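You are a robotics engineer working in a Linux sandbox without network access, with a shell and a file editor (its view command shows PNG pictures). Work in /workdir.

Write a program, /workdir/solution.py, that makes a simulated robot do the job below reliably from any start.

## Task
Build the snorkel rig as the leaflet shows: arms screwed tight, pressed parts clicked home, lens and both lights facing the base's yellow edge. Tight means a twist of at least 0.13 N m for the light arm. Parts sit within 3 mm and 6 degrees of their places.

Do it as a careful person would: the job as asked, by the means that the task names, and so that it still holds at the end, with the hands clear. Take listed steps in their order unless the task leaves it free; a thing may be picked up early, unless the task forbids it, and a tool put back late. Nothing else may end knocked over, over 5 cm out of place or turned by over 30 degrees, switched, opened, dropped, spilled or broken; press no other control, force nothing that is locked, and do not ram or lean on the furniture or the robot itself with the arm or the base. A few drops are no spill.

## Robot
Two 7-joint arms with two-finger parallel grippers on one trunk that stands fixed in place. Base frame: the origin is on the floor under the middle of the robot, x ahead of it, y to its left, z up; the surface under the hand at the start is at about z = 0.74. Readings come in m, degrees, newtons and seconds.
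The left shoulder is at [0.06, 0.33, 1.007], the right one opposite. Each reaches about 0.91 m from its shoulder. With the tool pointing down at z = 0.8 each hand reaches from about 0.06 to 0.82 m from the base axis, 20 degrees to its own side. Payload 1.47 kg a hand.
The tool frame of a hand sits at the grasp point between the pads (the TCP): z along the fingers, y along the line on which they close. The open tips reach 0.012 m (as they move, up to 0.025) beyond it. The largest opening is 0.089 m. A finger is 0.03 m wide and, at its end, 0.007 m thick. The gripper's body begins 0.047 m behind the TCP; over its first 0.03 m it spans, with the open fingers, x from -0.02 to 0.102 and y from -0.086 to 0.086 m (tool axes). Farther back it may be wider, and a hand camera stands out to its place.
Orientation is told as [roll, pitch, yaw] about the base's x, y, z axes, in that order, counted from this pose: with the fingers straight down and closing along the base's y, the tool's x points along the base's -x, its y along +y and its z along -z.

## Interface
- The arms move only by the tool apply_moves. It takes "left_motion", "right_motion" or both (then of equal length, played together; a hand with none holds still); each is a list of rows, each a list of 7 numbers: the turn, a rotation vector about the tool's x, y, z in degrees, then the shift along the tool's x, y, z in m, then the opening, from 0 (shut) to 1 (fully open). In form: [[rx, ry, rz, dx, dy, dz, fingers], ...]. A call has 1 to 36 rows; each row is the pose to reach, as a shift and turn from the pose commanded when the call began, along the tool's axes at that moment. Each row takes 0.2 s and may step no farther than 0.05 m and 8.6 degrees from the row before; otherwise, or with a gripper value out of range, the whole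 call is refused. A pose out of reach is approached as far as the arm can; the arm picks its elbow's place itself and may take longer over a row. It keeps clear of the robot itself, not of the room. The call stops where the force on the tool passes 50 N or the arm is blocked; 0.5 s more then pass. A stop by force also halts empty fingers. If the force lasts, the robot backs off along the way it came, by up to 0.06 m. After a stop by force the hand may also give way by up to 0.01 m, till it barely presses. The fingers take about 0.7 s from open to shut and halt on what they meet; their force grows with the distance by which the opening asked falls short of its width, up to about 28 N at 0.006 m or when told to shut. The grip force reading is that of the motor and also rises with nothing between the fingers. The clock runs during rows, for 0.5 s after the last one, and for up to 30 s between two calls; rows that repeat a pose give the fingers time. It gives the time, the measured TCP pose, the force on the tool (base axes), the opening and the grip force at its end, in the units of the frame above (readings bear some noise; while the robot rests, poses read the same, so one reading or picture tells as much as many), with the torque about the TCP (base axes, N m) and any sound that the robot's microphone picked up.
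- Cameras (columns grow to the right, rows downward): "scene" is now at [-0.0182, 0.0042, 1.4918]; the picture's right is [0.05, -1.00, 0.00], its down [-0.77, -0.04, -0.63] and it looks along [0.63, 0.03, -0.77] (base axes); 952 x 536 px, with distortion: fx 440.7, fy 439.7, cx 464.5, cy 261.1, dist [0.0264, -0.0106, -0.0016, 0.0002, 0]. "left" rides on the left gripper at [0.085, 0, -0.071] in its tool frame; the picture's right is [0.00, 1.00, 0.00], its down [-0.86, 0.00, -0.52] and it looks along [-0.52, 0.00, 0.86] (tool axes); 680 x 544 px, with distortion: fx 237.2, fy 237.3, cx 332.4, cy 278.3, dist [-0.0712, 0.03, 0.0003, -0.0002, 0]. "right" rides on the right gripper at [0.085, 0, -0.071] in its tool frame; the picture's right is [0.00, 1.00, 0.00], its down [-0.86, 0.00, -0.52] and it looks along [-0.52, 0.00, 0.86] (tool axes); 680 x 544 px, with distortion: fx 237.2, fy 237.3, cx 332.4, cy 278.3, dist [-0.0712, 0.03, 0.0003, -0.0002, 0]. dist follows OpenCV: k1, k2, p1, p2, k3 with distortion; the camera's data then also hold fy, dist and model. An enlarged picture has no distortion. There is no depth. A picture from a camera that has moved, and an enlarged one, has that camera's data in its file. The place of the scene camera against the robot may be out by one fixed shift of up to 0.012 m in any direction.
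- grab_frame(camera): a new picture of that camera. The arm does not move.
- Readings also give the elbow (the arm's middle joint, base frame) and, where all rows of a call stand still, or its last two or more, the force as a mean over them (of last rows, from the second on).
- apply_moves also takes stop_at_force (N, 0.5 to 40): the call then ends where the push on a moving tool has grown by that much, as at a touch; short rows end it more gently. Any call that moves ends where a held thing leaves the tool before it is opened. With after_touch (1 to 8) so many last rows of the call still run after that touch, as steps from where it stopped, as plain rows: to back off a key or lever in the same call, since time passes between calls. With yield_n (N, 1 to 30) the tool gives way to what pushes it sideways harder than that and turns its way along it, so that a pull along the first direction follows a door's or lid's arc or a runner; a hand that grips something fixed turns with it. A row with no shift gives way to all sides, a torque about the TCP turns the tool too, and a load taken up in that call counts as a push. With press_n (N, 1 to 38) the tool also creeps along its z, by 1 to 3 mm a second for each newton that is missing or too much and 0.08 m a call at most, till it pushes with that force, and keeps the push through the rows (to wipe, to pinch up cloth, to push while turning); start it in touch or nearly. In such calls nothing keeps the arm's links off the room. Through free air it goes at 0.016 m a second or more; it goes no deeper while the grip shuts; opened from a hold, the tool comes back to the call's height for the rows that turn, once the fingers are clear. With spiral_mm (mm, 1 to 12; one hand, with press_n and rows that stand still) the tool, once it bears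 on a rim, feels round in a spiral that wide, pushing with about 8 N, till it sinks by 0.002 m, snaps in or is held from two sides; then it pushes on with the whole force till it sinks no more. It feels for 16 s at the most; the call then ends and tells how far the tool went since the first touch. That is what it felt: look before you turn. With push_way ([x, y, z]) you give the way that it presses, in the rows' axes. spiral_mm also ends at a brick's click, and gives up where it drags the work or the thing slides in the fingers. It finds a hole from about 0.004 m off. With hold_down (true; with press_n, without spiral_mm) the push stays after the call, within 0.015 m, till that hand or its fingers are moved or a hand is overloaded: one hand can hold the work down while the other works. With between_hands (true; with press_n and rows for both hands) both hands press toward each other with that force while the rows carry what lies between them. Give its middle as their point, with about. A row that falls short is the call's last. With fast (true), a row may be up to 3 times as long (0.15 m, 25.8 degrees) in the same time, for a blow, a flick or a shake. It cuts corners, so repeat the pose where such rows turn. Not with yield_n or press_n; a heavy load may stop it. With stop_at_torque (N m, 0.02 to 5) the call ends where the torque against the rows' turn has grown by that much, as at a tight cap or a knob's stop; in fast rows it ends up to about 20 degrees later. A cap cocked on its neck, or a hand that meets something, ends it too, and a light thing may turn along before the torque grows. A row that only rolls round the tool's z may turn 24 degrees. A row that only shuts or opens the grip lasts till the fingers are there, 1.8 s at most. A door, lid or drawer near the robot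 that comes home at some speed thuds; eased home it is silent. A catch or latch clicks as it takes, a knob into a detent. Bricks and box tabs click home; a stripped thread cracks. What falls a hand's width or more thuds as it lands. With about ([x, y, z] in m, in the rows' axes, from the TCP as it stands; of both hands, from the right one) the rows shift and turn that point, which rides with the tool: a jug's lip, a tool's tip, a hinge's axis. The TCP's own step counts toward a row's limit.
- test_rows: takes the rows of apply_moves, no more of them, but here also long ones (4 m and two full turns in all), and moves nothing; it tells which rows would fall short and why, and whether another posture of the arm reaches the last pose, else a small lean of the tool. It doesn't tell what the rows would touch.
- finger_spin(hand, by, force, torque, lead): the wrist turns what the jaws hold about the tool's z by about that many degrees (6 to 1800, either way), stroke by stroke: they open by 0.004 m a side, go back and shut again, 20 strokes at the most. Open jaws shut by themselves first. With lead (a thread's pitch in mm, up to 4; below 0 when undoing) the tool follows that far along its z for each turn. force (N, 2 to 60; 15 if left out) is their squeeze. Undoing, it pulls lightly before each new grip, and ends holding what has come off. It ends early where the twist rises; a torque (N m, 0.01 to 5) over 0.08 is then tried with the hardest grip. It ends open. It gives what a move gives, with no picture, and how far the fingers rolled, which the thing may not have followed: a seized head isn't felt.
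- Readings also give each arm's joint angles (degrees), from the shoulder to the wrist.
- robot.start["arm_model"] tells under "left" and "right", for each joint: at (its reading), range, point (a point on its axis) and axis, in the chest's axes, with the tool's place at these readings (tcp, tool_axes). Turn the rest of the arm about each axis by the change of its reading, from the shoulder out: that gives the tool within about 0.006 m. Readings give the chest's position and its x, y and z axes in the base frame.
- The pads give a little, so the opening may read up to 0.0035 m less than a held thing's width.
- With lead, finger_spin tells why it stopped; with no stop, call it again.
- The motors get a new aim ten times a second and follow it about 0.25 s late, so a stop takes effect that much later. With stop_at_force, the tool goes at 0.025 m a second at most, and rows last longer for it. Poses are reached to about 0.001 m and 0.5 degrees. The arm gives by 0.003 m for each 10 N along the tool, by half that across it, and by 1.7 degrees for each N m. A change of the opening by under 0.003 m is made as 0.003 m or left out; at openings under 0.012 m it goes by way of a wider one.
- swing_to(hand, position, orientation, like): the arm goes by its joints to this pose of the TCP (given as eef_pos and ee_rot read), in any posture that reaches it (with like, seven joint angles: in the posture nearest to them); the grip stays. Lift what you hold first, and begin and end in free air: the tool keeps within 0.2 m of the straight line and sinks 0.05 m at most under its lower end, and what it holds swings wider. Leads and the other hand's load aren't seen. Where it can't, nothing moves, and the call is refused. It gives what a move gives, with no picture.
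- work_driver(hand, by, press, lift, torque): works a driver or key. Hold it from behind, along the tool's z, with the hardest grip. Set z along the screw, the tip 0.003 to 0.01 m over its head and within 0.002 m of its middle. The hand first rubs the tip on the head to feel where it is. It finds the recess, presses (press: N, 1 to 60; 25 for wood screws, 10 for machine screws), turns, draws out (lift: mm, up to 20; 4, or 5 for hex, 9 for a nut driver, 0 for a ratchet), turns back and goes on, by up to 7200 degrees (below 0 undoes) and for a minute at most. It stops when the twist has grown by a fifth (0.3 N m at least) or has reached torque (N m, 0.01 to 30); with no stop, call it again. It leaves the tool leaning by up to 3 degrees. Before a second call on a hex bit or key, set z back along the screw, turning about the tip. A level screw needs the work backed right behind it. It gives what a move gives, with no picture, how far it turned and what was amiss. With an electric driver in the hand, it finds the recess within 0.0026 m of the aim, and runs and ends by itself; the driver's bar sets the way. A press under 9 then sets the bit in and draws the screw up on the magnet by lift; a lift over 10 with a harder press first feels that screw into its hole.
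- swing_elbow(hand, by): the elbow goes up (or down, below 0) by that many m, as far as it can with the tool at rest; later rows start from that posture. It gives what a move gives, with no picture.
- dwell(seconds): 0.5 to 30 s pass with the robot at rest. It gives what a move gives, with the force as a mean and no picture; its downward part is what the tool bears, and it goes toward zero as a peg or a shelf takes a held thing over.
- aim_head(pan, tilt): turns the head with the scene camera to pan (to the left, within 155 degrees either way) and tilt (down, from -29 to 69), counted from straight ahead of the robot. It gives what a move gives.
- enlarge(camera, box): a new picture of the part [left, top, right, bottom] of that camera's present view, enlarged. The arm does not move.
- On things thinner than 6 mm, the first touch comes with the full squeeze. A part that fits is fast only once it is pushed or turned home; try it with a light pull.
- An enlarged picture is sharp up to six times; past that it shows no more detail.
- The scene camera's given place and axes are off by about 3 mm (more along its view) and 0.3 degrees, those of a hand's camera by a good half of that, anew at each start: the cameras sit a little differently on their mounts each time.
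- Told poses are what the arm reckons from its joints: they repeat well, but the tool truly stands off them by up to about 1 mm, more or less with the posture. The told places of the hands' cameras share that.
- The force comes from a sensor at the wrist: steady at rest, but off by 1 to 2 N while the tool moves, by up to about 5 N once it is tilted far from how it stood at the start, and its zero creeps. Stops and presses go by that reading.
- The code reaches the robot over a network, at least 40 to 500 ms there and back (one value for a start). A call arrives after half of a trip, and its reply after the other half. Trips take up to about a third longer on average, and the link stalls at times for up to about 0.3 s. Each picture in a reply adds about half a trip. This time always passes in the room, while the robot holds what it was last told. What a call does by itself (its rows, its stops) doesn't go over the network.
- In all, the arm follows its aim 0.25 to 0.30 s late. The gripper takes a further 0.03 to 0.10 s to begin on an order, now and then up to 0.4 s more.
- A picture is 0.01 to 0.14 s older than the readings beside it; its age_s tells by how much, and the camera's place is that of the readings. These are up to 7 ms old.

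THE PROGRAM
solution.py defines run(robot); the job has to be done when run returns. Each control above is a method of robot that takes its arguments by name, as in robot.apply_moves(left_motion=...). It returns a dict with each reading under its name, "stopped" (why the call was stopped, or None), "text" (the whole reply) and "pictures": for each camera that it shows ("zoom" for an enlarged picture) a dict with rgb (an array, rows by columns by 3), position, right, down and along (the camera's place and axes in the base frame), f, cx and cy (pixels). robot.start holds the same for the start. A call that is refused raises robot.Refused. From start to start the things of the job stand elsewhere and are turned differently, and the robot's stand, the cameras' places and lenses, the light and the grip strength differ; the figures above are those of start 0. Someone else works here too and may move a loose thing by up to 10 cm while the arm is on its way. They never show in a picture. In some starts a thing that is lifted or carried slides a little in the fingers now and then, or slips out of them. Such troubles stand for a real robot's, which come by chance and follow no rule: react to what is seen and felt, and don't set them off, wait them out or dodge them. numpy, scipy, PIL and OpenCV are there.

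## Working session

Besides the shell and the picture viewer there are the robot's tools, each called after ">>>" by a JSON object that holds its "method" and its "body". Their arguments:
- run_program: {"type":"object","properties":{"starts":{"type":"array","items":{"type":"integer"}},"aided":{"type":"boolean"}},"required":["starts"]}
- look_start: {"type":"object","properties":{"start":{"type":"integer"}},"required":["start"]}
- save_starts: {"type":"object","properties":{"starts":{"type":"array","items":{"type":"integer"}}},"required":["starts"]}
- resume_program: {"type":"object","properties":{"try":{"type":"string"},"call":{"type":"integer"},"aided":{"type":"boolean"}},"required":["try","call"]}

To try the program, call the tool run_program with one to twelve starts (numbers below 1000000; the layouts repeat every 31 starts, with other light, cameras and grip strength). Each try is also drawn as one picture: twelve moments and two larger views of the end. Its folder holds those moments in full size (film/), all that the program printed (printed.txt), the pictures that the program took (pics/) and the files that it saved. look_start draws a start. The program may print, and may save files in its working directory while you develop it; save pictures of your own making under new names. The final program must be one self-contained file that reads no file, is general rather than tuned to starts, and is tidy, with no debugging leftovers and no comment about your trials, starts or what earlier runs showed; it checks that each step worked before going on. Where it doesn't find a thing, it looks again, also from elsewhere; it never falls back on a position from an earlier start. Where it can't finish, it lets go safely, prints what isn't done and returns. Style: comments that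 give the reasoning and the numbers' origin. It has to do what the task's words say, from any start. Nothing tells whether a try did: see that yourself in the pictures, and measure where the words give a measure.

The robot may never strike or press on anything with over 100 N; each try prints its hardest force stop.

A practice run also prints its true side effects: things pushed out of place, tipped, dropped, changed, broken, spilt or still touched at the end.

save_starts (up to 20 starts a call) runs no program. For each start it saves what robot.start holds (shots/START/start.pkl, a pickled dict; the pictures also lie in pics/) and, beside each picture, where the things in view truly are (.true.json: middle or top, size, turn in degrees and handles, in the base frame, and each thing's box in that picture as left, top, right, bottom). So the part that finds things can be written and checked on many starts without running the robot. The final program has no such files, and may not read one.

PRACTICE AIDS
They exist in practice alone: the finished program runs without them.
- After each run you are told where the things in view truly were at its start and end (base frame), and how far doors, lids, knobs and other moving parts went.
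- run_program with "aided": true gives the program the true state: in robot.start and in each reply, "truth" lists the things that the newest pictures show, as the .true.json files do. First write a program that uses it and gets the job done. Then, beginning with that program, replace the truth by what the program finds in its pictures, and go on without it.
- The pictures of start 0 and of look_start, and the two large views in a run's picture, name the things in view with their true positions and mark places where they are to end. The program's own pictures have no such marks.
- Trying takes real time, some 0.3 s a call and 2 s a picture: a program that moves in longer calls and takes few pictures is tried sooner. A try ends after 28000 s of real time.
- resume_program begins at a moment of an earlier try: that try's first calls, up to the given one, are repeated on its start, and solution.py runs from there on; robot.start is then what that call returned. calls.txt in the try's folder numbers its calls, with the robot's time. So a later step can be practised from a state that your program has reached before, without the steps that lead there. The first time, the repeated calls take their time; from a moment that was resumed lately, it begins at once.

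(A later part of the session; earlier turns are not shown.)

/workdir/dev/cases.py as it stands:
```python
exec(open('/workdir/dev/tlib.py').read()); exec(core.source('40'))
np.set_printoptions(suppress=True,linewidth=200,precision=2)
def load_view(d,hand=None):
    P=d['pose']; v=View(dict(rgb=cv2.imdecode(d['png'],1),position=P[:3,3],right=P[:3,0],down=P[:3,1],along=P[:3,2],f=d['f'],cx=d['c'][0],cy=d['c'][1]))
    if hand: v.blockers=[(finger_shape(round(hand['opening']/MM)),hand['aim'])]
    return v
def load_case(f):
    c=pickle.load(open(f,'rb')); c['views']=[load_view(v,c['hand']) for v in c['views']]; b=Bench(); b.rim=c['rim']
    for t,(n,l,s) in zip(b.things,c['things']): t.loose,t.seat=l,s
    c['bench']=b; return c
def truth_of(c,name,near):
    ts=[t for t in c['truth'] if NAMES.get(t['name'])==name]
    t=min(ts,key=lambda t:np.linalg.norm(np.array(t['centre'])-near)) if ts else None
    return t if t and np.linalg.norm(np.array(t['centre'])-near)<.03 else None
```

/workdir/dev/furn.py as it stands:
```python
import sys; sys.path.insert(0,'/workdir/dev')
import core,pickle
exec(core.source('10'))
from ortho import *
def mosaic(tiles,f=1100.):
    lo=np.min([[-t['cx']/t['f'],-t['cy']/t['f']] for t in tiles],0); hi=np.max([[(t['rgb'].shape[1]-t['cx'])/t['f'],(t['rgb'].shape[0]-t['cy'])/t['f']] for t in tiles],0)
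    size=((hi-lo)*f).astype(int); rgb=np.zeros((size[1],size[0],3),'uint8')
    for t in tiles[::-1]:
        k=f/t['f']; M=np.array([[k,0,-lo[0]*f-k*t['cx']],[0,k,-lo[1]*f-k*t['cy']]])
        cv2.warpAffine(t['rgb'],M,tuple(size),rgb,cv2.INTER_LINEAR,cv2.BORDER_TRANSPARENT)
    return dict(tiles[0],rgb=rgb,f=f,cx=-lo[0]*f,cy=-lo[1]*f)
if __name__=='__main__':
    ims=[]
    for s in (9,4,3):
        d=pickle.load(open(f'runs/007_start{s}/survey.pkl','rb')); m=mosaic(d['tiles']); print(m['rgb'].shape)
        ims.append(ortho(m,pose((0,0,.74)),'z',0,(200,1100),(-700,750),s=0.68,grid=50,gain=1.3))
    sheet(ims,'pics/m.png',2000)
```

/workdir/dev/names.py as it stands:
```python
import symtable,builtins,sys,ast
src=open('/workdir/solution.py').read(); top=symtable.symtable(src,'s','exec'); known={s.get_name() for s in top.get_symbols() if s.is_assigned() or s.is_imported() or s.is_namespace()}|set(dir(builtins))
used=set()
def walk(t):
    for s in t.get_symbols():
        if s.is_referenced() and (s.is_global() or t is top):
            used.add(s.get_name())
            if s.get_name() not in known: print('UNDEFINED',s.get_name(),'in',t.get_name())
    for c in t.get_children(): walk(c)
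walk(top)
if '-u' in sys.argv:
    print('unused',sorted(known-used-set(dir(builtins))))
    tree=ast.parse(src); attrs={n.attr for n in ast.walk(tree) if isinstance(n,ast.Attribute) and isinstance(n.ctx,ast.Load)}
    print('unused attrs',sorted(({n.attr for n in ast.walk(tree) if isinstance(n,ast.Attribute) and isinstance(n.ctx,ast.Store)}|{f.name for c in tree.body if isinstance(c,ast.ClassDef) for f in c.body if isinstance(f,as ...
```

```bash
cd /workdir && cat src/30_hand.py src/29_camera.py
```

```text
# ----------------------------------------------------------------------------------------------
# The hands
# ----------------------------------------------------------------------------------------------

HANGING = np.diag([-1.0, 1.0, -1.0])  # the tool's axes at roll = pitch = yaw = 0
WIDEST = 0.089
MOST_ROWS = 36
HOME_JOINTS = np.array([-140.0, 55, 145, 127, -30, 100, 35])  # elbow up and out, each joint well inside its range
UPPER_ARM = Shape(lambda s: s.rod(95, (-90, 300)), 30.0)  # from the shoulder, as wide as the head sees it
GIVE = np.array([0.15, 0.15, 0.3]) * MM  # for each newton, along the tool's axes, as the robot's description has it
THREAD_LEAD = 1.25  # mm a turn, as on the posts' 8 mm threads
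# N m, call by call: well over the 0.13 asked for, and under the 0.22 at which pads of the usual
# strength slip. The thread's three turns take up the first call; the last two are for a weak grip.
TWISTS = (0.19, 0.19, 0.17, 0.15)


class Trouble(Exception):
    """A move didn't do what it should; the table is looked over and the step is taken up again."""


class Blocked(Trouble):
    """The arm didn't get to a pose; that pose is no good for another try."""


def tool_axes(yaw, lean=(0.0, 0.0)):
    """The tool turned by yaw about the vertical, then leaned by a level rotation vector (degrees)."""
    return Rotation.from_rotvec([*lean, 0], degrees=True).as_matrix() @ turn(UP, yaw) @ HANGING


def yaw_and_lean(T):
    axis = np.cross(-UP, T[:3, 2])
    lean = unit(axis) * np.degrees(np.arctan2(np.linalg.norm(axis), -T[2, 2]))
    return yaw_of(Rotation.from_rotvec(-lean, degrees=True).as_matrix() @ T[:3, :3] @ HANGING), lean[:2]


class Hand:
    """One arm with its gripper: keeps the readings and turns wanted poses into rows."""

    def __init__(self, robot, name):
        self.robot, self.name = robot, name
        self.side = 1 if name == "left" else -1
        self.shoulder = np.array([0.06, 0.33 * self.side, 1.007])
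        self.clicked = False
        self.read(robot.start)
        # The commanded pose. The arm follows it more closely than the readings' noise of 0.3 mm.
        self.aim = self.pose
        self.unloaded = self.force
        self.fingers = 1.0
        self.held = self.hold = None  # the thing in the jaws, and its pose in the tool's frame
        self.width = self.firmness = self.sunk = None  # of that grasp, and how far the thing has slid out of it
        # Out to its own side, where neither the hand nor the arm hides the table from the head.
        self.home = pose((0.32, 0.53 * self.side, 1.1), tool_axes(180 + 40 * self.side))
        self.camera = HandCamera(self)

    def read(self, reply):
        def value(key):
            return np.array(reply[f"{self.name}_{key}"], float)
        axes = Rotation.from_euler("xyz", value("ee_rot"), degrees=True).as_matrix() @ HANGING
        self.pose = pose(value("eef_pos"), axes)
        self.force, self.opening, self.joints = value("wrist_force"), float(value("opening")), value("joint angles")
        self.elbow = value("elbow")
        self.clicked |= bool(re.search("snap|click", str(reply.get("heard"))))
        return reply

    def upper_arm(self):
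        return UPPER_ARM, pose(self.shoulder, resting(self.shoulder - self.elbow).T)

    def wrist(self, tcp, along, forearm=None):
        """Where the forearm ends: 0.247 m up the tool and 0.076 m aside, by robot.start["arm_model"].

        Aside is toward the side that the forearm comes from, which for a stretched arm is the shoulder's.
        """
        axle = tcp - 0.247 * along
        inward = self.shoulder - axle if forearm is None else forearm
        return axle + 0.076 * unit(inward - along * (inward * along).sum(-1, keepdims=True))

    def wrists(self, T):
        """The places where the wrist may be for a tool pose, since the arm picks its elbow's place itself:
        raised, and swung to either side. The links of 0.298 and 0.351 m tell how steep the forearm is.

        On both arms the wrist's motor stands out 45 mm farther to the right, so each place is given twice.
        """
        straight = self.wrist(T[:3, 3], T[:3, 2])
        span, inward = np.linalg.norm(self.shoulder - straight), unit(self.shoulder - straight)
        steep = np.arccos(min(1.0, (span ** 2 + 0.351 ** 2 - 0.298 ** 2) / (2 * span * 0.351))) + np.radians(13)
        aside, swing = unit(np.cross(inward, UP)), np.radians([[-40], [0], [40]])
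        raised = np.cos(swing) * np.cross(aside, inward) + np.sin(swing) * aside
        forearms = np.vstack([inward, np.cos(steep) * inward + np.sin(steep) * raised])
        places = self.wrist(T[:3, 3], T[:3, 2], forearms)
        return np.vstack([places, places + 0.045 * unit(np.cross(forearms, T[:3, 2]))])

    def effort(self, T, slack=0.0, rolls=True):
        """How awkward tool poses are for this arm: about 0 at ease, 1 near a limit, infinite beyond.

        Upper arm and forearm make 0.648 m; the last joint ends with the camera toward the forearm.
        """
        tcp, along, camera = T[..., :3, 3], T[..., :3, 2], T[..., :3, 0]
        arm = self.wrist(tcp, along) - self.shoulder
        stretch, arm = np.linalg.norm(arm, axis=-1), unit(arm)
        bend = (arm * along).sum(-1)
        roll = np.degrees(np.arccos(np.clip((unit(arm - along * bend[..., None]) * camera).sum(-1), -1, 1))) * rolls
        beyond = (stretch > 0.644 + slack) | (stretch < 0.17 - slack) | (roll > 150)
        strain = np.maximum(0, (stretch - 0.54) / 0.09) ** 2 + (roll / 150) ** 4 + 0.1 * roll / 150
        return np.where(beyond, np.inf, strain)

    def bearing(self, position):
        return np.degrees(np.arctan2(position[1] - self.shoulder[1], position[0] - self.shoulder[0]))

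    def roll(self, T):
        """The wrist's turn for a pose, 0 with the camera straight away from the shoulder.

        The last joint ends at 175 degrees either way, so no move may take this through 180.
        """
        return wrapped(yaw_and_lean(T)[0] - self.bearing(T[:3, 3]) - 180)

    def present_roll(self):
        roll = self.roll(self.aim)
        return roll - 360 * np.round((roll - self.side * self.joints[6]) / 360)

    def steps(self, poses, metres=0.048, degrees=8.0):
        """Poses a row apart along straight lines from the present aim through these poses."""
        here, roll, out = self.aim, self.present_roll(), []
        for there in poses:
            lean, next_lean = yaw_and_lean(here)[1], yaw_and_lean(there)[1]
            next_roll = self.roll(there)
            if abs(wrapped(next_roll - roll)) < 25 and abs(roll + wrapped(next_roll - roll)) < 205:
                next_roll = roll + wrapped(next_roll - roll)
            yaw = roll + self.bearing(here[:3, 3]) + 180
            spin = next_roll + self.bearing(there[:3, 3]) + 180 - yaw
            swing = abs(spin) + np.linalg.norm(next_lean - lean)
            n = int(np.ceil(max(distance(here, there) / metres, swing / degrees, 1)))
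            for t in np.arange(1, n + 1) / n:
                axes = tool_axes(yaw + spin * t, lean + (next_lean - lean) * t)
                out.append(pose(here[:3, 3] + (there - here)[:3, 3] * t, axes))
            here, roll = there, next_roll
        return out

    def rows(self, poses):
        """Rows for these poses. A turn is counted on past 180 degrees, so that it doesn't go back the long way."""
        rows, last = [], np.zeros(3)
        for move in (inverse(self.aim) @ T for T in poses):
            vector = Rotation.from_matrix(move[:3, :3]).as_rotvec(degrees=True)
            last = min(vector, vector - 360 * unit(vector), key=lambda v: np.linalg.norm(v - last))
            rows.append([*map(float, last), *map(float, move[:3, 3]), self.fingers])
        return rows

    def reaches(self, poses):
        """Whether the arm, from its present posture, could follow these poses to within 8 mm and 3 degrees."""
        poses = poses[::-1][::-(-len(poses) // MOST_ROWS)][::-1]
        text = self.robot.test_rows(**{f"{self.name}_motion": self.rows(poses)})["text"]
        return all(float(metres) < 0.008 and float(degrees) < 3
                   for metres, degrees in re.findall(r"short by ([\d.]+) m and ([\d.]+) degrees", text))

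    def play(self, poses, **options):
        """Plays poses as rows; gives why the arm stopped, or None. Jaws that close right up have lost their part."""
        stopped = None
        for i in range(0, len(poses), MOST_ROWS):
            chunk = poses[i:i + MOST_ROWS]
            reply = self.read(self.robot.apply_moves(**{f"{self.name}_motion": self.rows(chunk)}, **options))
            stopped = reply["stopped"] or next((note for note in reply if "leant on" in note), None)
            self.aim = self.pose if stopped else chunk[-1]
            if self.held and self.opening < 0.5 * self.width:
                thing, self.held = self.held, None
                hanging = self.pose @ self.hold
                thing.lose(thing.kind.lying(hanging[:3, :3], *carry(hanging, thing.kind.shape.middle)[:2], TABLE_Z))
                self.set_opening(self.width)  # shut, the jaws might take hold of the post that the part was on
                raise Trouble(f"the {thing.kind.name} slipped out of the hand")
            if stopped:
                break
        return stopped

    def follow(self, poses):
        """Goes through free air by poses a row apart and comes to rest; tells whether it got there.

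        An arm that falls short doesn't stop the call, so only the readings tell. One that meets
        something goes two rows back along its way.
        """
        way = [self.aim, *poses]
        for i in range(0, len(poses), MOST_ROWS - 1):
            stretch = poses[i:i + MOST_ROWS - 1]
            for attempt in itertools.count():
                if self.play([*stretch, stretch[-1]]):
                    reached = np.argmin([distance(T, self.aim) + 0.005 * angle_between(T, self.aim) for T in way])
                    self.play(self.steps([way[max(0, reached - 2)]]))
                    return False
                if distance(self.pose, self.aim) < 2 * MM and angle_between(self.pose, self.aim) < 1.5:
                    break
                self.aim = self.pose
                stretch = self.steps(stretch[-1:])
                if attempt == 2 or len(stretch) > 4:
                    return False
        return True

    def move(self, *poses, metres=0.048):
        if not self.follow(self.steps(poses, metres)):
            raise Blocked(f"the {self.name} hand didn't get through")

    def feel(self, by, metres=0.002, force=4):
        """Shifts straight by a vector till the hand touches something; tells whether it did.

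        A stop comes 0.25 s late, so at 2 mm a row a touch of 4 N peaks at some 12 N.
        """
        start, n = self.aim, max(1, int(np.ceil(np.linalg.norm(by) / metres)))
        stopped = self.play([shifted(start, by * t) for t in np.arange(1, n + 1) / n], stop_at_force=force)
        if stopped and "row's line" in stopped:
            self.aim = shifted(start, unit(by) * (unit(by) @ (self.pose - start)[:3, 3]))
        return bool(stopped)

    def grope(self, by, metres):
        """As feel, but a touch counts only if it comes again, since the force reading jitters on the move."""
        goal = self.aim[:3, 3] + by
        for attempt in range(4):
            before = self.aim
            if not self.feel(goal - before[:3, 3], 0.002 if attempt % 2 else metres):
                return False
            if attempt and distance(before, self.aim) < 1.2 * MM:
                break
        return True

    def load(self):
        return self.force - self.unloaded

    def bear(self, push):
        """Comes to push straight down with this force; tells whether it did. A click or 3 mm of way end it early.

        A plain push would also shove sideways by half as much, since the arm gives unevenly. And the force
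        changes by only a fifth to a half of what that give promises, so it is felt for in steps.
        """
        start, heard, axes = self.pose, self.clicked, self.aim[:3, :3]
        for _ in range(14):
            wanted = self.load()[2] + np.clip(1.6 * (push - self.load()[2]), -25, 10)
            self.play([shifted(self.aim, axes @ (GIVE * ((self.load() - wanted * UP) @ axes)))] * 2)
            if self.clicked != heard or abs(self.pose - start)[2, 3] > 3 * MM:
                break
            if abs(push - self.load()[2]) < 1.5:
                return True
        return False

    def set_opening(self, width):
        fingers = float(np.clip(width / WIDEST, 0, 1))
        if fingers != self.fingers or abs(width - self.opening) > 3 * MM:
            self.fingers = fingers
            self.play([self.aim])

    def is_home(self):
        return distance(self.aim, self.home) < 0.02

    def swing_home(self):
        """Goes home by the joints, which also undoes a posture that has drifted toward their limits."""
        angles = Rotation.from_matrix(self.home[:3, :3] @ HANGING).as_euler("xyz", degrees=True)
        with contextlib.suppress(self.robot.Refused):
            self.read(self.robot.swing_to(hand=self.name, position=self.home[:3, 3].tolist(),
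                                          orientation=angles.tolist(), like=HOME_JOINTS.tolist()))
            self.aim = self.pose
        if not self.is_home():
            self.move(self.home)

    def spin(self, degrees, twist):
        """Turns the held part on its thread by up to so many degrees; gives whether it came tight, and the turn."""
        reply = self.read(self.robot.finger_spin(hand=self.name, by=degrees, lead=np.copysign(THREAD_LEAD, degrees),
                                                 torque=twist))
        self.aim = self.pose
        return "torque" in str(reply["stopped"]), reply.get("fingers rolled", 0)
# ----------------------------------------------------------------------------------------------
# The cameras
# ----------------------------------------------------------------------------------------------

class Camera:
    """What the head's and the hands' cameras have in common."""

    def __init__(self, robot, name, picture):
        self.robot, self.name = robot, name
        self.whole = View(picture)
        self.table_rgb = table_colour(self.whole)

    def frame(self):
        """The camera as it stands now, to tell what it would show."""
        return self.whole

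    def box(self, points):
        """The frame-shaped part of the picture that holds these points, for an enlargement of up to 5."""
        frame = self.frame()
        uv = np.clip(frame.project(points), 0, frame.size)
        half = np.clip((np.ptp(uv, axis=0) / frame.size).max(), 0.2, 1) * frame.size / 2
        middle = np.clip((uv.min(0) + uv.max(0)) / 2, half, frame.size - half)
        return np.r_[middle - half, middle + half]

    def enlarged(self, box):
        return self.robot.enlarge(camera=self.name, box=[int(round(b)) for b in box])["pictures"]["zoom"]

    def view(self, picture):
        frame = self.frame()
        return View(picture, frame.pose, frame.blockers)

    def look(self, points, margin=0.0):
        """An enlarged view of these points and so much round them."""
        return self.view(self.enlarged(self.box(np.vstack([points + way * margin for way in (X, Y, -X, -Y)]))))

    def finder(self, view, centre):
        """The maps of a close view. Their grain of 1.2 mm is about the width of the parts' finest walls."""
        return Finder(view, self.table_rgb, centre, 1.2 * MM)

    def panorama(self, points):
        """One view of these points at a finer grain than a single picture has, joined from four."""
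        box = self.box(points).reshape(2, 2)
        cuts, overlap = np.linspace(*box, 3), 0.03 * (box[1] - box[0])
        tiles = [[(cuts[i, 0], cuts[j, 1]) - overlap, (cuts[i + 1, 0], cuts[j + 1, 1]) + overlap]
                 for i in (0, 1) for j in (0, 1)]
        pictures = [self.enlarged(np.clip(tile, 0, self.whole.size).ravel()) for tile in tiles]
        f = np.mean([p["f"] for p in pictures])
        corners = np.array([(np.array(corner) - (p["cx"], p["cy"])) / p["f"]
                            for p in pictures for corner in ((0, 0), p["rgb"].shape[1::-1])]) * f
        centre, size = -corners.min(0), tuple(int(n) for n in np.ptp(corners, axis=0))
        rgb = np.zeros((*size[::-1], 3), np.uint8)
        for p in pictures:
            k = f / p["f"]
            warp = np.array([[k, 0, centre[0] - k * p["cx"]], [0, k, centre[1] - k * p["cy"]]])
            cv2.warpAffine(np.ascontiguousarray(p["rgb"]), warp, size, rgb, cv2.INTER_LINEAR, cv2.BORDER_TRANSPARENT)
        return self.view(dict(pictures[0], rgb=rgb, f=f, fy=f, cx=centre[0], cy=centre[1]))


class HandCamera(Camera):
    def __init__(self, hand):
        super().__init__(hand.robot, hand.name, hand.robot.start["pictures"][hand.name])
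        self.hand = hand
        # By the robot's description it looks inward by 31.15 degrees.
        self.on_tool = pose(HAND_EYE, turn(Y, -31.15) @ np.array([Y, -X, Z]).T)

    def frame(self, tool=None):
        tool = self.hand.aim if tool is None else tool
        return self.whole.place(tool @ self.on_tool, [(finger_shape(round(self.hand.opening / MM)), tool)])

    def calibrate(self):
        """Finds how the camera truly sits from its own open fingers, which is what it has to guide.

        The spreads are those told for a hand camera's mount: 0.17 degrees, most shift along its view.
        A finger's edges lie 2.5 mm apart, so the fit is begun at that spacing, out to three spreads.
        """
        tool, fingers = self.hand.aim, finger_shape(round(self.hand.opening / MM))
        tips = fingers.rims[fingers.rims[:, 13] > 0, :3]
        views = [self.look(carry(tool, tips[side * tips[:, 1] > 0]), 0.005) for side in (-1, 1)]
        for view in views:
            view.blockers = []
        axes = views[0].pose[:3, :3]
        shifts = np.array([*itertools.product(range(-1, 2), range(-1, 2), range(-3, 4))]) @ axes.T * 2.5 * MM
        T, met = best_fit(views, [(fingers, tool)], shifts, stiffness(0.17, (1.5, 1.5, 2.5), axes), 3 * MM)
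        if met > 0.3:
            self.on_tool = inverse(T) @ tool @ self.on_tool
        return met
```

```bash
cd /workdir && cat src/40_plan.py; sed -n 322,400p src/15_parts.py
```

```text
# ----------------------------------------------------------------------------------------------
# Planning: where a hand fits, by which way it gets there, and which grasps take a part home
# ----------------------------------------------------------------------------------------------

STEEPEST = 56  # degrees of lean; beyond it the wrist comes down among the things on the table
STANDOFF = 0.06  # a hand looks at a part from this far back along its fingers
LIFT = 0.035  # clears the holders' pegs and slot, and the things' own neighbours
JAW_ROOM = 0.018  # the jaws open this much wider than a part to come over it
RELEASE = 0.009  # and this much to let it go
RELAY_COST = 4.0  # of putting a part down and taking it anew, on the scale of Hand.effort


def clearance(hand, T, width, cloud, load=None):
    """The least gap, up to 30 mm, between the cloud or the table and a hand at T with its load."""
    most = 0.03
    local = carry(inverse(T), cloud)
    near = local[(np.abs(local - (0.03, 0, -0.14)) < (0.125, 0.13, 0.2)).all(1)]
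    gripper = gripper_shape(round(min(width, WIDEST) / MM))
    gaps = [gripper.gap(near).min(initial=most), carry(T, gripper.hull)[:, 2].min() - TABLE_Z]
    # The elbow rides above the line from the shoulder, so a 75 mm sleeve round that line holds the forearm.
    ways = hand.wrists(T) - hand.shoulder
    high = cloud[cloud[:, 2] > hand.shoulder[2] + min(ways[:, 2].min(), 0) - 0.11] - hand.shoulder
    reach, squares = high @ ways.T, (ways * ways).sum(1)
    along = np.clip(reach / squares, 0, 1)
    apart = (high * high).sum(1)[:, None] - along * (2 * reach - along * squares)
    gaps.append(np.sqrt(np.abs(apart).min(initial=1.0)) - 0.075)
    if load:
        shape, held = load
        local = carry(inverse(held), local)
        near = local[np.linalg.norm(local - shape.middle, axis=1) < shape.radius + most]
        gaps += [shape.gap(near).min(initial=most), carry(T @ held, shape.hull)[:, 2].min() - TABLE_Z]
    return min(gaps)


def backed(T, by):
    return T @ pose((0, 0, -by))


def spun(T, point, degrees):
    """T turned about the vertical through one of its own points."""
    return nudged(T, np.r_[np.radians(degrees) * UP, 0, 0, 0], carry(T, point))


def room_to_take(hand, T, width, cloud):
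    """The gaps that a hand leaves as it comes to a grasp and lifts the part, one by one."""
    for by in (0, 0.025, STANDOFF):
        yield clearance(hand, backed(T, by), width + JAW_ROOM, cloud)
    yield clearance(hand, shifted(T, LIFT * UP), width, cloud)


def find_way(hand, goal, cloud):
    """Poses, a row apart, that take a hand to the goal by the lowest way that leaves 20 mm of room.

    Failing that it is the roomiest way, and None if each would come within 4 mm of something.
    """
    start, width, load = hand.aim, hand.opening, hand.held and (hand.held.kind.rough, hand.hold)

    def via(T, z, other=None):
        place = T[:3, 3] if other is None else other
        T = pose((*place[:2], max(z, T[2, 3])), T[:3, :3])
        for _ in range(30):
            if np.isfinite(hand.effort(T, rolls=False)):
                break
            T = shifted(T, 0.01 * unit((hand.shoulder - T[:3, 3]) * (1, 1, 0)))
        return T

    def ways():
        yield [goal]
        heights = np.arange(min(start[2, 3], goal[2, 3]) + 0.03, 1.2, 0.04)
        for z in heights:
            yield [via(start, z), goal]
            yield [via(goal, z), goal]
            yield [via(start, z), via(goal, z), goal]
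        for z, x, y in itertools.product(heights[::2], (0.32, 0.45), (0.2, 0.4, 0.0)):
            yield [via(start, z), via(goal, z, (x, hand.side * y)), via(goal, z), goal]

    ends = [min(0.02, clearance(hand, T, width, cloud, load) - MM) for T in (start, goal)]
    best = (-np.inf, None)
    for corners in ways():
        worst = np.inf
        for T in hand.steps(corners, 0.015, 6.0):
            # Near either end there can be no more room than the end itself has.
            asked = min(0.02, *(room + 0.25 * distance(T, end) for room, end in zip(ends, (start, goal))))
            slack = 0.015 if distance(T, start) < 0.06 else 0.004  # the arm may stand stretched beyond the rule
            gap = clearance(hand, T, width, cloud, load) if np.isfinite(hand.effort(T, slack, False)) else -1
            worst = min(worst, gap - asked if gap > min(asked, 4 * MM) else -np.inf)
            if worst <= best[0]:
                break
        if worst > best[0]:
            best = (worst, corners)
        if worst >= 0:
            break
    return best[1] and hand.steps(best[1])


class Route:
    """The cheapest chain of grasps that takes a part from where it is to one of its seats.

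    Each link is one hand with one grasp. Between links the part rests on a free spot of the table,
    which lets it change hands, come into easy reach or be turned over by up to twice STEEPEST.
    All poses are first costed by reach alone; only those on the best chain are checked for room,
    and the chain is sought anew till all of it has been checked.

    It gives hand, grasp (the tool in the part's frame), width, start (the part's pose, spun to
    suit), end (where that grasp takes it) and final (whether that is a seat). Without a seat it
    ends on a free spot. The hands keep clear of the bench's cloud, unless another is given.
    With skew, the jaws come down that many degrees off square, and turn the part as they shut.
    """

    def __init__(self, bench, hands, thing, seat, holder=None, barred=(), cloud=None, skew=0):
        kind = self.kind = thing.kind
        self.skew, self.spread = skew, 0.026 * np.tan(np.radians(abs(skew)))  # the jaws have to be that much wider
        self.hands, self.seat, self.cloud = hands, seat, bench.cloud(thing) if cloud is None else cloud
        now = holder.aim @ holder.hold if holder else thing.pose
        if holder:
            # What has slid far out of the jaws may still be lowered into a plain seat, but not pressed or screwed.
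            depth = max(holder.firmness - holder.sunk, MM)
            firmness = holder.firmness if seat and not seat.fixing and depth > 2 * MM else depth
            grasps, starts = [(inverse(holder.hold), holder.width, firmness, 0), *kind.grasps], []
        else:
            # Tenths of a mm of error in its height shouldn't decide whether the tips keep off the table.
            rested = bench.rested(thing, now)
            exact = rested is not None and distance(rested, now) < 2 * MM and angle_between(rested, now) < 3
            start = spun(rested if exact else now, kind.shape.middle, skew)
            grasps, starts = kind.grasps, [start @ same for same in kind.alike]
        self.tools, self.widths, self.firmness, self.ranks = (np.array(column) for column in zip(*grasps))
        seats = [seat.pose(bench) @ spin for spin in kind.spins] if seat else []
        spots = bench.free_spots(thing)
        rests = [T for spot in spots for T in kind.all_yaws(kind.stable, spot, TABLE_Z, 30)]
        groups = [[T @ spin for spin in kind.spins if abs((T @ spin)[2, 1]) < 0.1 or kind.period] for T in rests]
        # Failing a stable way, a part is let down as it hangs, and left to topple.
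        hanging = [[T] for spot in spots if not seat for T in kind.all_yaws([now[:3, :3]], spot, TABLE_Z + 4 * MM, 30)]
        groups += hanging
        self.poses = np.array([*starts, *seats, *itertools.chain(*groups)])
        self.first_seat, self.first_rest = len(starts), len(starts) + len(seats)
        self.node = np.repeat(np.arange(len(groups)), [len(group) for group in groups])
        self.cost = self.costs()
        self.cost[len(self.poses) - len(hanging):] += 2 * RELAY_COST
        if not seat:  # what is only put aside is best left the way up that it was
            alike = np.abs(self.poses[self.first_rest:, 2, :3] @ now[2, :3])
            self.cost[self.first_rest:] += 1.5 * (1 - alike)[:, None, None]
        self.checked = np.zeros(self.cost.shape, bool)
        for hand, T in barred:
            self.bar(hand, T)
        self.found = self.solve(holder)

    def costs(self):
        """cost[pose, hand, grasp] from lean, reach, the wrist's turn and the table alone."""
        cost = np.full((len(self.poses), len(self.hands), len(self.tools)), np.inf)
        p, g = np.nonzero(-self.poses[:, 2, :3] @ self.tools[:, :3, 2].T > np.cos(np.radians(STEEPEST)))
        tools = self.poses[p] @ self.tools[g]
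        tips = tools[:, 2, 3] + tools[:, 2, 2] * tip_reach(self.widths[g])
        low = tips - 0.015 * np.abs(tools[:, 2, 0]) - (self.widths[g] / 2 + 0.012) * np.abs(tools[:, 2, 1])
        seated = (p >= self.first_seat) & (p < self.first_rest)
        lean = np.degrees(np.arccos(np.clip(-tools[:, 2, 2], -1, 1)))
        easy = self.seat.lean if self.seat else 1
        # The hand's camera stands out so far that it is the first to meet the table on that side.
        low = np.minimum(low, tools[:, 2] @ (0.114, 0, -0.055, 1))
        # A shallow grip lets a part swivel; a leaning hand is worse at a seat than over the table.
        own = 0.008 / self.firmness[g] + 0.5 * self.ranks[g] + (lean / np.where(seated, easy, 45)) ** 2
        # A part that lies off the table rests on something, be it known or not; the tips keep to half its height.
        floors = np.r_[[carry(T, self.kind.shape.hull)[:, 2].min() for T in self.poses[:self.first_seat]], TABLE_Z]
        floor = (TABLE_Z + np.maximum(floors[np.minimum(p, self.first_seat)], TABLE_Z)) / 2
        own[(low < floor + 1.2 * MM) | seated & ((lean > 1.8 * easy + 3) | (self.firmness[g] < 5 * MM))] = np.inf
        raised = tools.copy()
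        raised[:, 2, 3] += np.where(seated, self.seat.travel + 0.02 if self.seat else 0, LIFT)
        for h, hand in enumerate(self.hands):
            cost[p, h, g] = own + np.max([hand.effort(T) for T in (tools, raised, backed(tools, STANDOFF))], 0)
        return cost

    def bar(self, hand, T):
        """Rules out tool poses close to one that failed."""
        tools = self.poses[:, None] @ self.tools
        close = (np.linalg.norm(tools[..., :3, 3] - T[:3, 3], axis=-1) < 0.03) \
            & ((tools[..., :3, :3] * T[:3, :3]).sum((-1, -2)) > 1 + 2 * np.cos(np.radians(22)))
        self.cost[:, self.hands.index(hand)][close] = np.inf

    def crowding(self, p, h, g):
        """What it costs that a hand has little room at this pose; infinite if it has none."""
        hand, part, width = self.hands[h], self.poses[p], self.widths[g]
        T = part @ self.tools[g]
        own = carry(part, self.kind.cloud)
        if clearance(hand, T, width + RELEASE, own) < 0.5 * MM:
            return np.inf
        if self.first_seat <= p < self.first_rest:
            tests = [(T, width), (T, width + RELEASE), (backed(T, 0.03), width + RELEASE),
                     (shifted(T, self.seat.travel / 2 * UP), width)]
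            return np.inf if any(clearance(hand, *test, self.cloud) < 1.2 * MM for test in tests) else 0.0
        if p >= self.first_rest and self.kind.rough.gap(carry(inverse(part), self.cloud)).min() < 0.02:
            return np.inf
        room = room_to_take(hand, T, width + self.spread, self.cloud)
        gaps = list(itertools.takewhile(lambda gap: gap > 1.2 * MM, room))
        return 1.5 * max(0.0, 1 - min(gaps) / (8 * MM)) if len(gaps) == 4 else np.inf

    def chain(self, holder):
        """The best chain by the present costs, as (pose, hand, grasp) numbers for each taking and leaving."""
        starts, seats, rests = np.split(self.cost, [self.first_seat, self.first_rest])
        bounds = np.flatnonzero(np.diff(self.node, prepend=-1))
        nodes = np.minimum.reduceat(rests, bounds) if len(rests) else rests
        taking = starts.min(0, initial=np.inf)
        if holder:
            taking[self.hands.index(holder), 0] = 0.0
        # leaving[k]: the cost from holding the part in some grasp on, with k more rests on the way.
        leaving, onward = [seats.min(0, initial=np.inf)], [None]
        for k in range(4):
            onward.append(RELAY_COST + (nodes + leaving[k]).min((1, 2)) if self.seat or k else np.zeros(len(nodes)))
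            leaving.append((nodes + onward[-1][:, None, None]).min(0, initial=np.inf))
            totals = [(taking + cost).min() for cost in leaving]
            if min(totals) < RELAY_COST * (k + 2):
                break
        k = int(np.argmin(totals))
        if not np.isfinite(totals[k]):
            return None
        h, g = np.unravel_index((taking + leaving[k]).argmin(), taking.shape)
        links = [] if holder else [(starts[:, h, g].argmin(), h, g)]
        while k > 0:
            node = (nodes[:, h, g] + onward[k]).argmin()
            rows = self.first_rest + np.flatnonzero(self.node == node)
            links.append((rows[self.cost[rows, h, g].argmin()], h, g))
            k -= 1
            if not self.seat and k == 0:
                return links
            h, g = np.unravel_index((nodes[node] + leaving[k]).argmin(), taking.shape)
            links.append((rows[self.cost[rows, h, g].argmin()], h, g))
        return [*links, (self.first_seat + seats[:, h, g].argmin(), h, g)]

    def solve(self, holder):
        while links := self.chain(holder):
            unchecked = [link for link in links if not self.checked[link]]
            for link in unchecked:
                self.cost[link] += self.crowding(*link)
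                self.checked[link] = True
            if not unchecked:
                p, h, g = links[0 if holder else 1]
                self.hand, self.width, self.firm = self.hands[h], self.widths[g], self.firmness[g]
                self.end, self.final = self.poses[p], p < self.first_rest
                self.start = spun(self.poses[links[0][0]], self.kind.shape.middle, -self.skew)
                tips = carry(self.tools[g], tip_reach(self.width) * Z)
                self.twist = inverse(self.start) @ spun(self.start, tips, self.skew)
                self.grasp = self.twist @ self.tools[g]
                return True
        return False
            return bench.base.pose @ self.place
        return self.receiver.thing.pose @ inverse(self.receiver.place) @ self.place

    def zone(self, bench):
        return carry(self.pose(bench), self.mouths), self.span

    def rise(self, bench, T):
        """How far over this seat a part at T is, if it is in line with it by the job's 3 mm and 6 degrees.

        Where the seat doesn't guide it, half of those degrees are left for errors.
        """
        home = self.pose(bench)
        T = self.kind.nearest_alike(T, home)
        shift = (T - home)[:3, 3]
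        turned = angle_between(home, T) if self.kind.period else lean_of(T)
        return shift[2] if np.hypot(*shift[:2]) < 3 * MM and turned < (3 if self.aimed else 6) else np.inf


def leaflet_seats():
    """The seats of the leaflet's steps 2 to 10, in its order."""
    posts = (-100, 100)
    housing = Seat("housing", (0, 0, 11), 6, 60, fixing="press")
    bar = Seat("bar", (0, 0, 95.5), 18.5, 25, mouths=[(x, 0, 18.5) for x in posts])
    arms = [Seat("arm", (x, 0, 104), 10, 25, fixing="screw", lean=0.5) for x in posts]
    return [
        housing,
        Seat("cartridge", (33.15, 0, 14.8), 38.5, 35, housing),
        Seat("camera", (-8, 0, 14.8), 38.5, 45, housing),
        Seat("lid", (0, 0, 47.2), 20, 55, housing, "press"),
        Seat("filter", (-8, -26.6, 14.4), 56, 32, housing, mouths=[(0, 0, 27)]),
        *(Seat("grip", (x, 0, 11), 103, 30) for x in posts),
        bar,
        *arms,
        *(Seat("float", (x, 0, z), 218 - z, 40, arm) for z in (120, 162) for x, arm in zip(posts, arms)),
        Seat("level", (0, 0, 104), 8.5, 30, bar, "press"),
        *(Seat("light", (x, 0, 207.5), 10.7, 20, arm, "press", lean=32, aimed=True) for x, arm in zip(posts, arms)),
    ]
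```

```bash
cd /workdir && dev/mk && python3 dev/names.py -u; awk 'length>120{print FILENAME": "FNR}' src/*.py; OMP_NUM_THREADS=1 timeout 400 python3 dev/t_mock.py runs/030_start21/cases/001_survey.pkl | tail -5; rm -rf /tmp/src_040; cp -r src /tmp/src_040; grep -c "MOST_CALLS" solution.py
```

```text
unused []
unused attrs ['__getattr__']
  route arm 0.1s l0(0.2)d42w16 l0(0.2)d42w16
  route arm 0.1s l0(0.2)d42w16 l0(0.2)d42w16 r0(0.2)d42w16 r0(0.2)d42w16
  route float 9.3s l10(1.0)d8w46 l10(1.3)d8w46
The snorkel rig is built.
runs/030_start21/cases/001_survey.pkl robot time 688 cpu 71 seated 17
0
```

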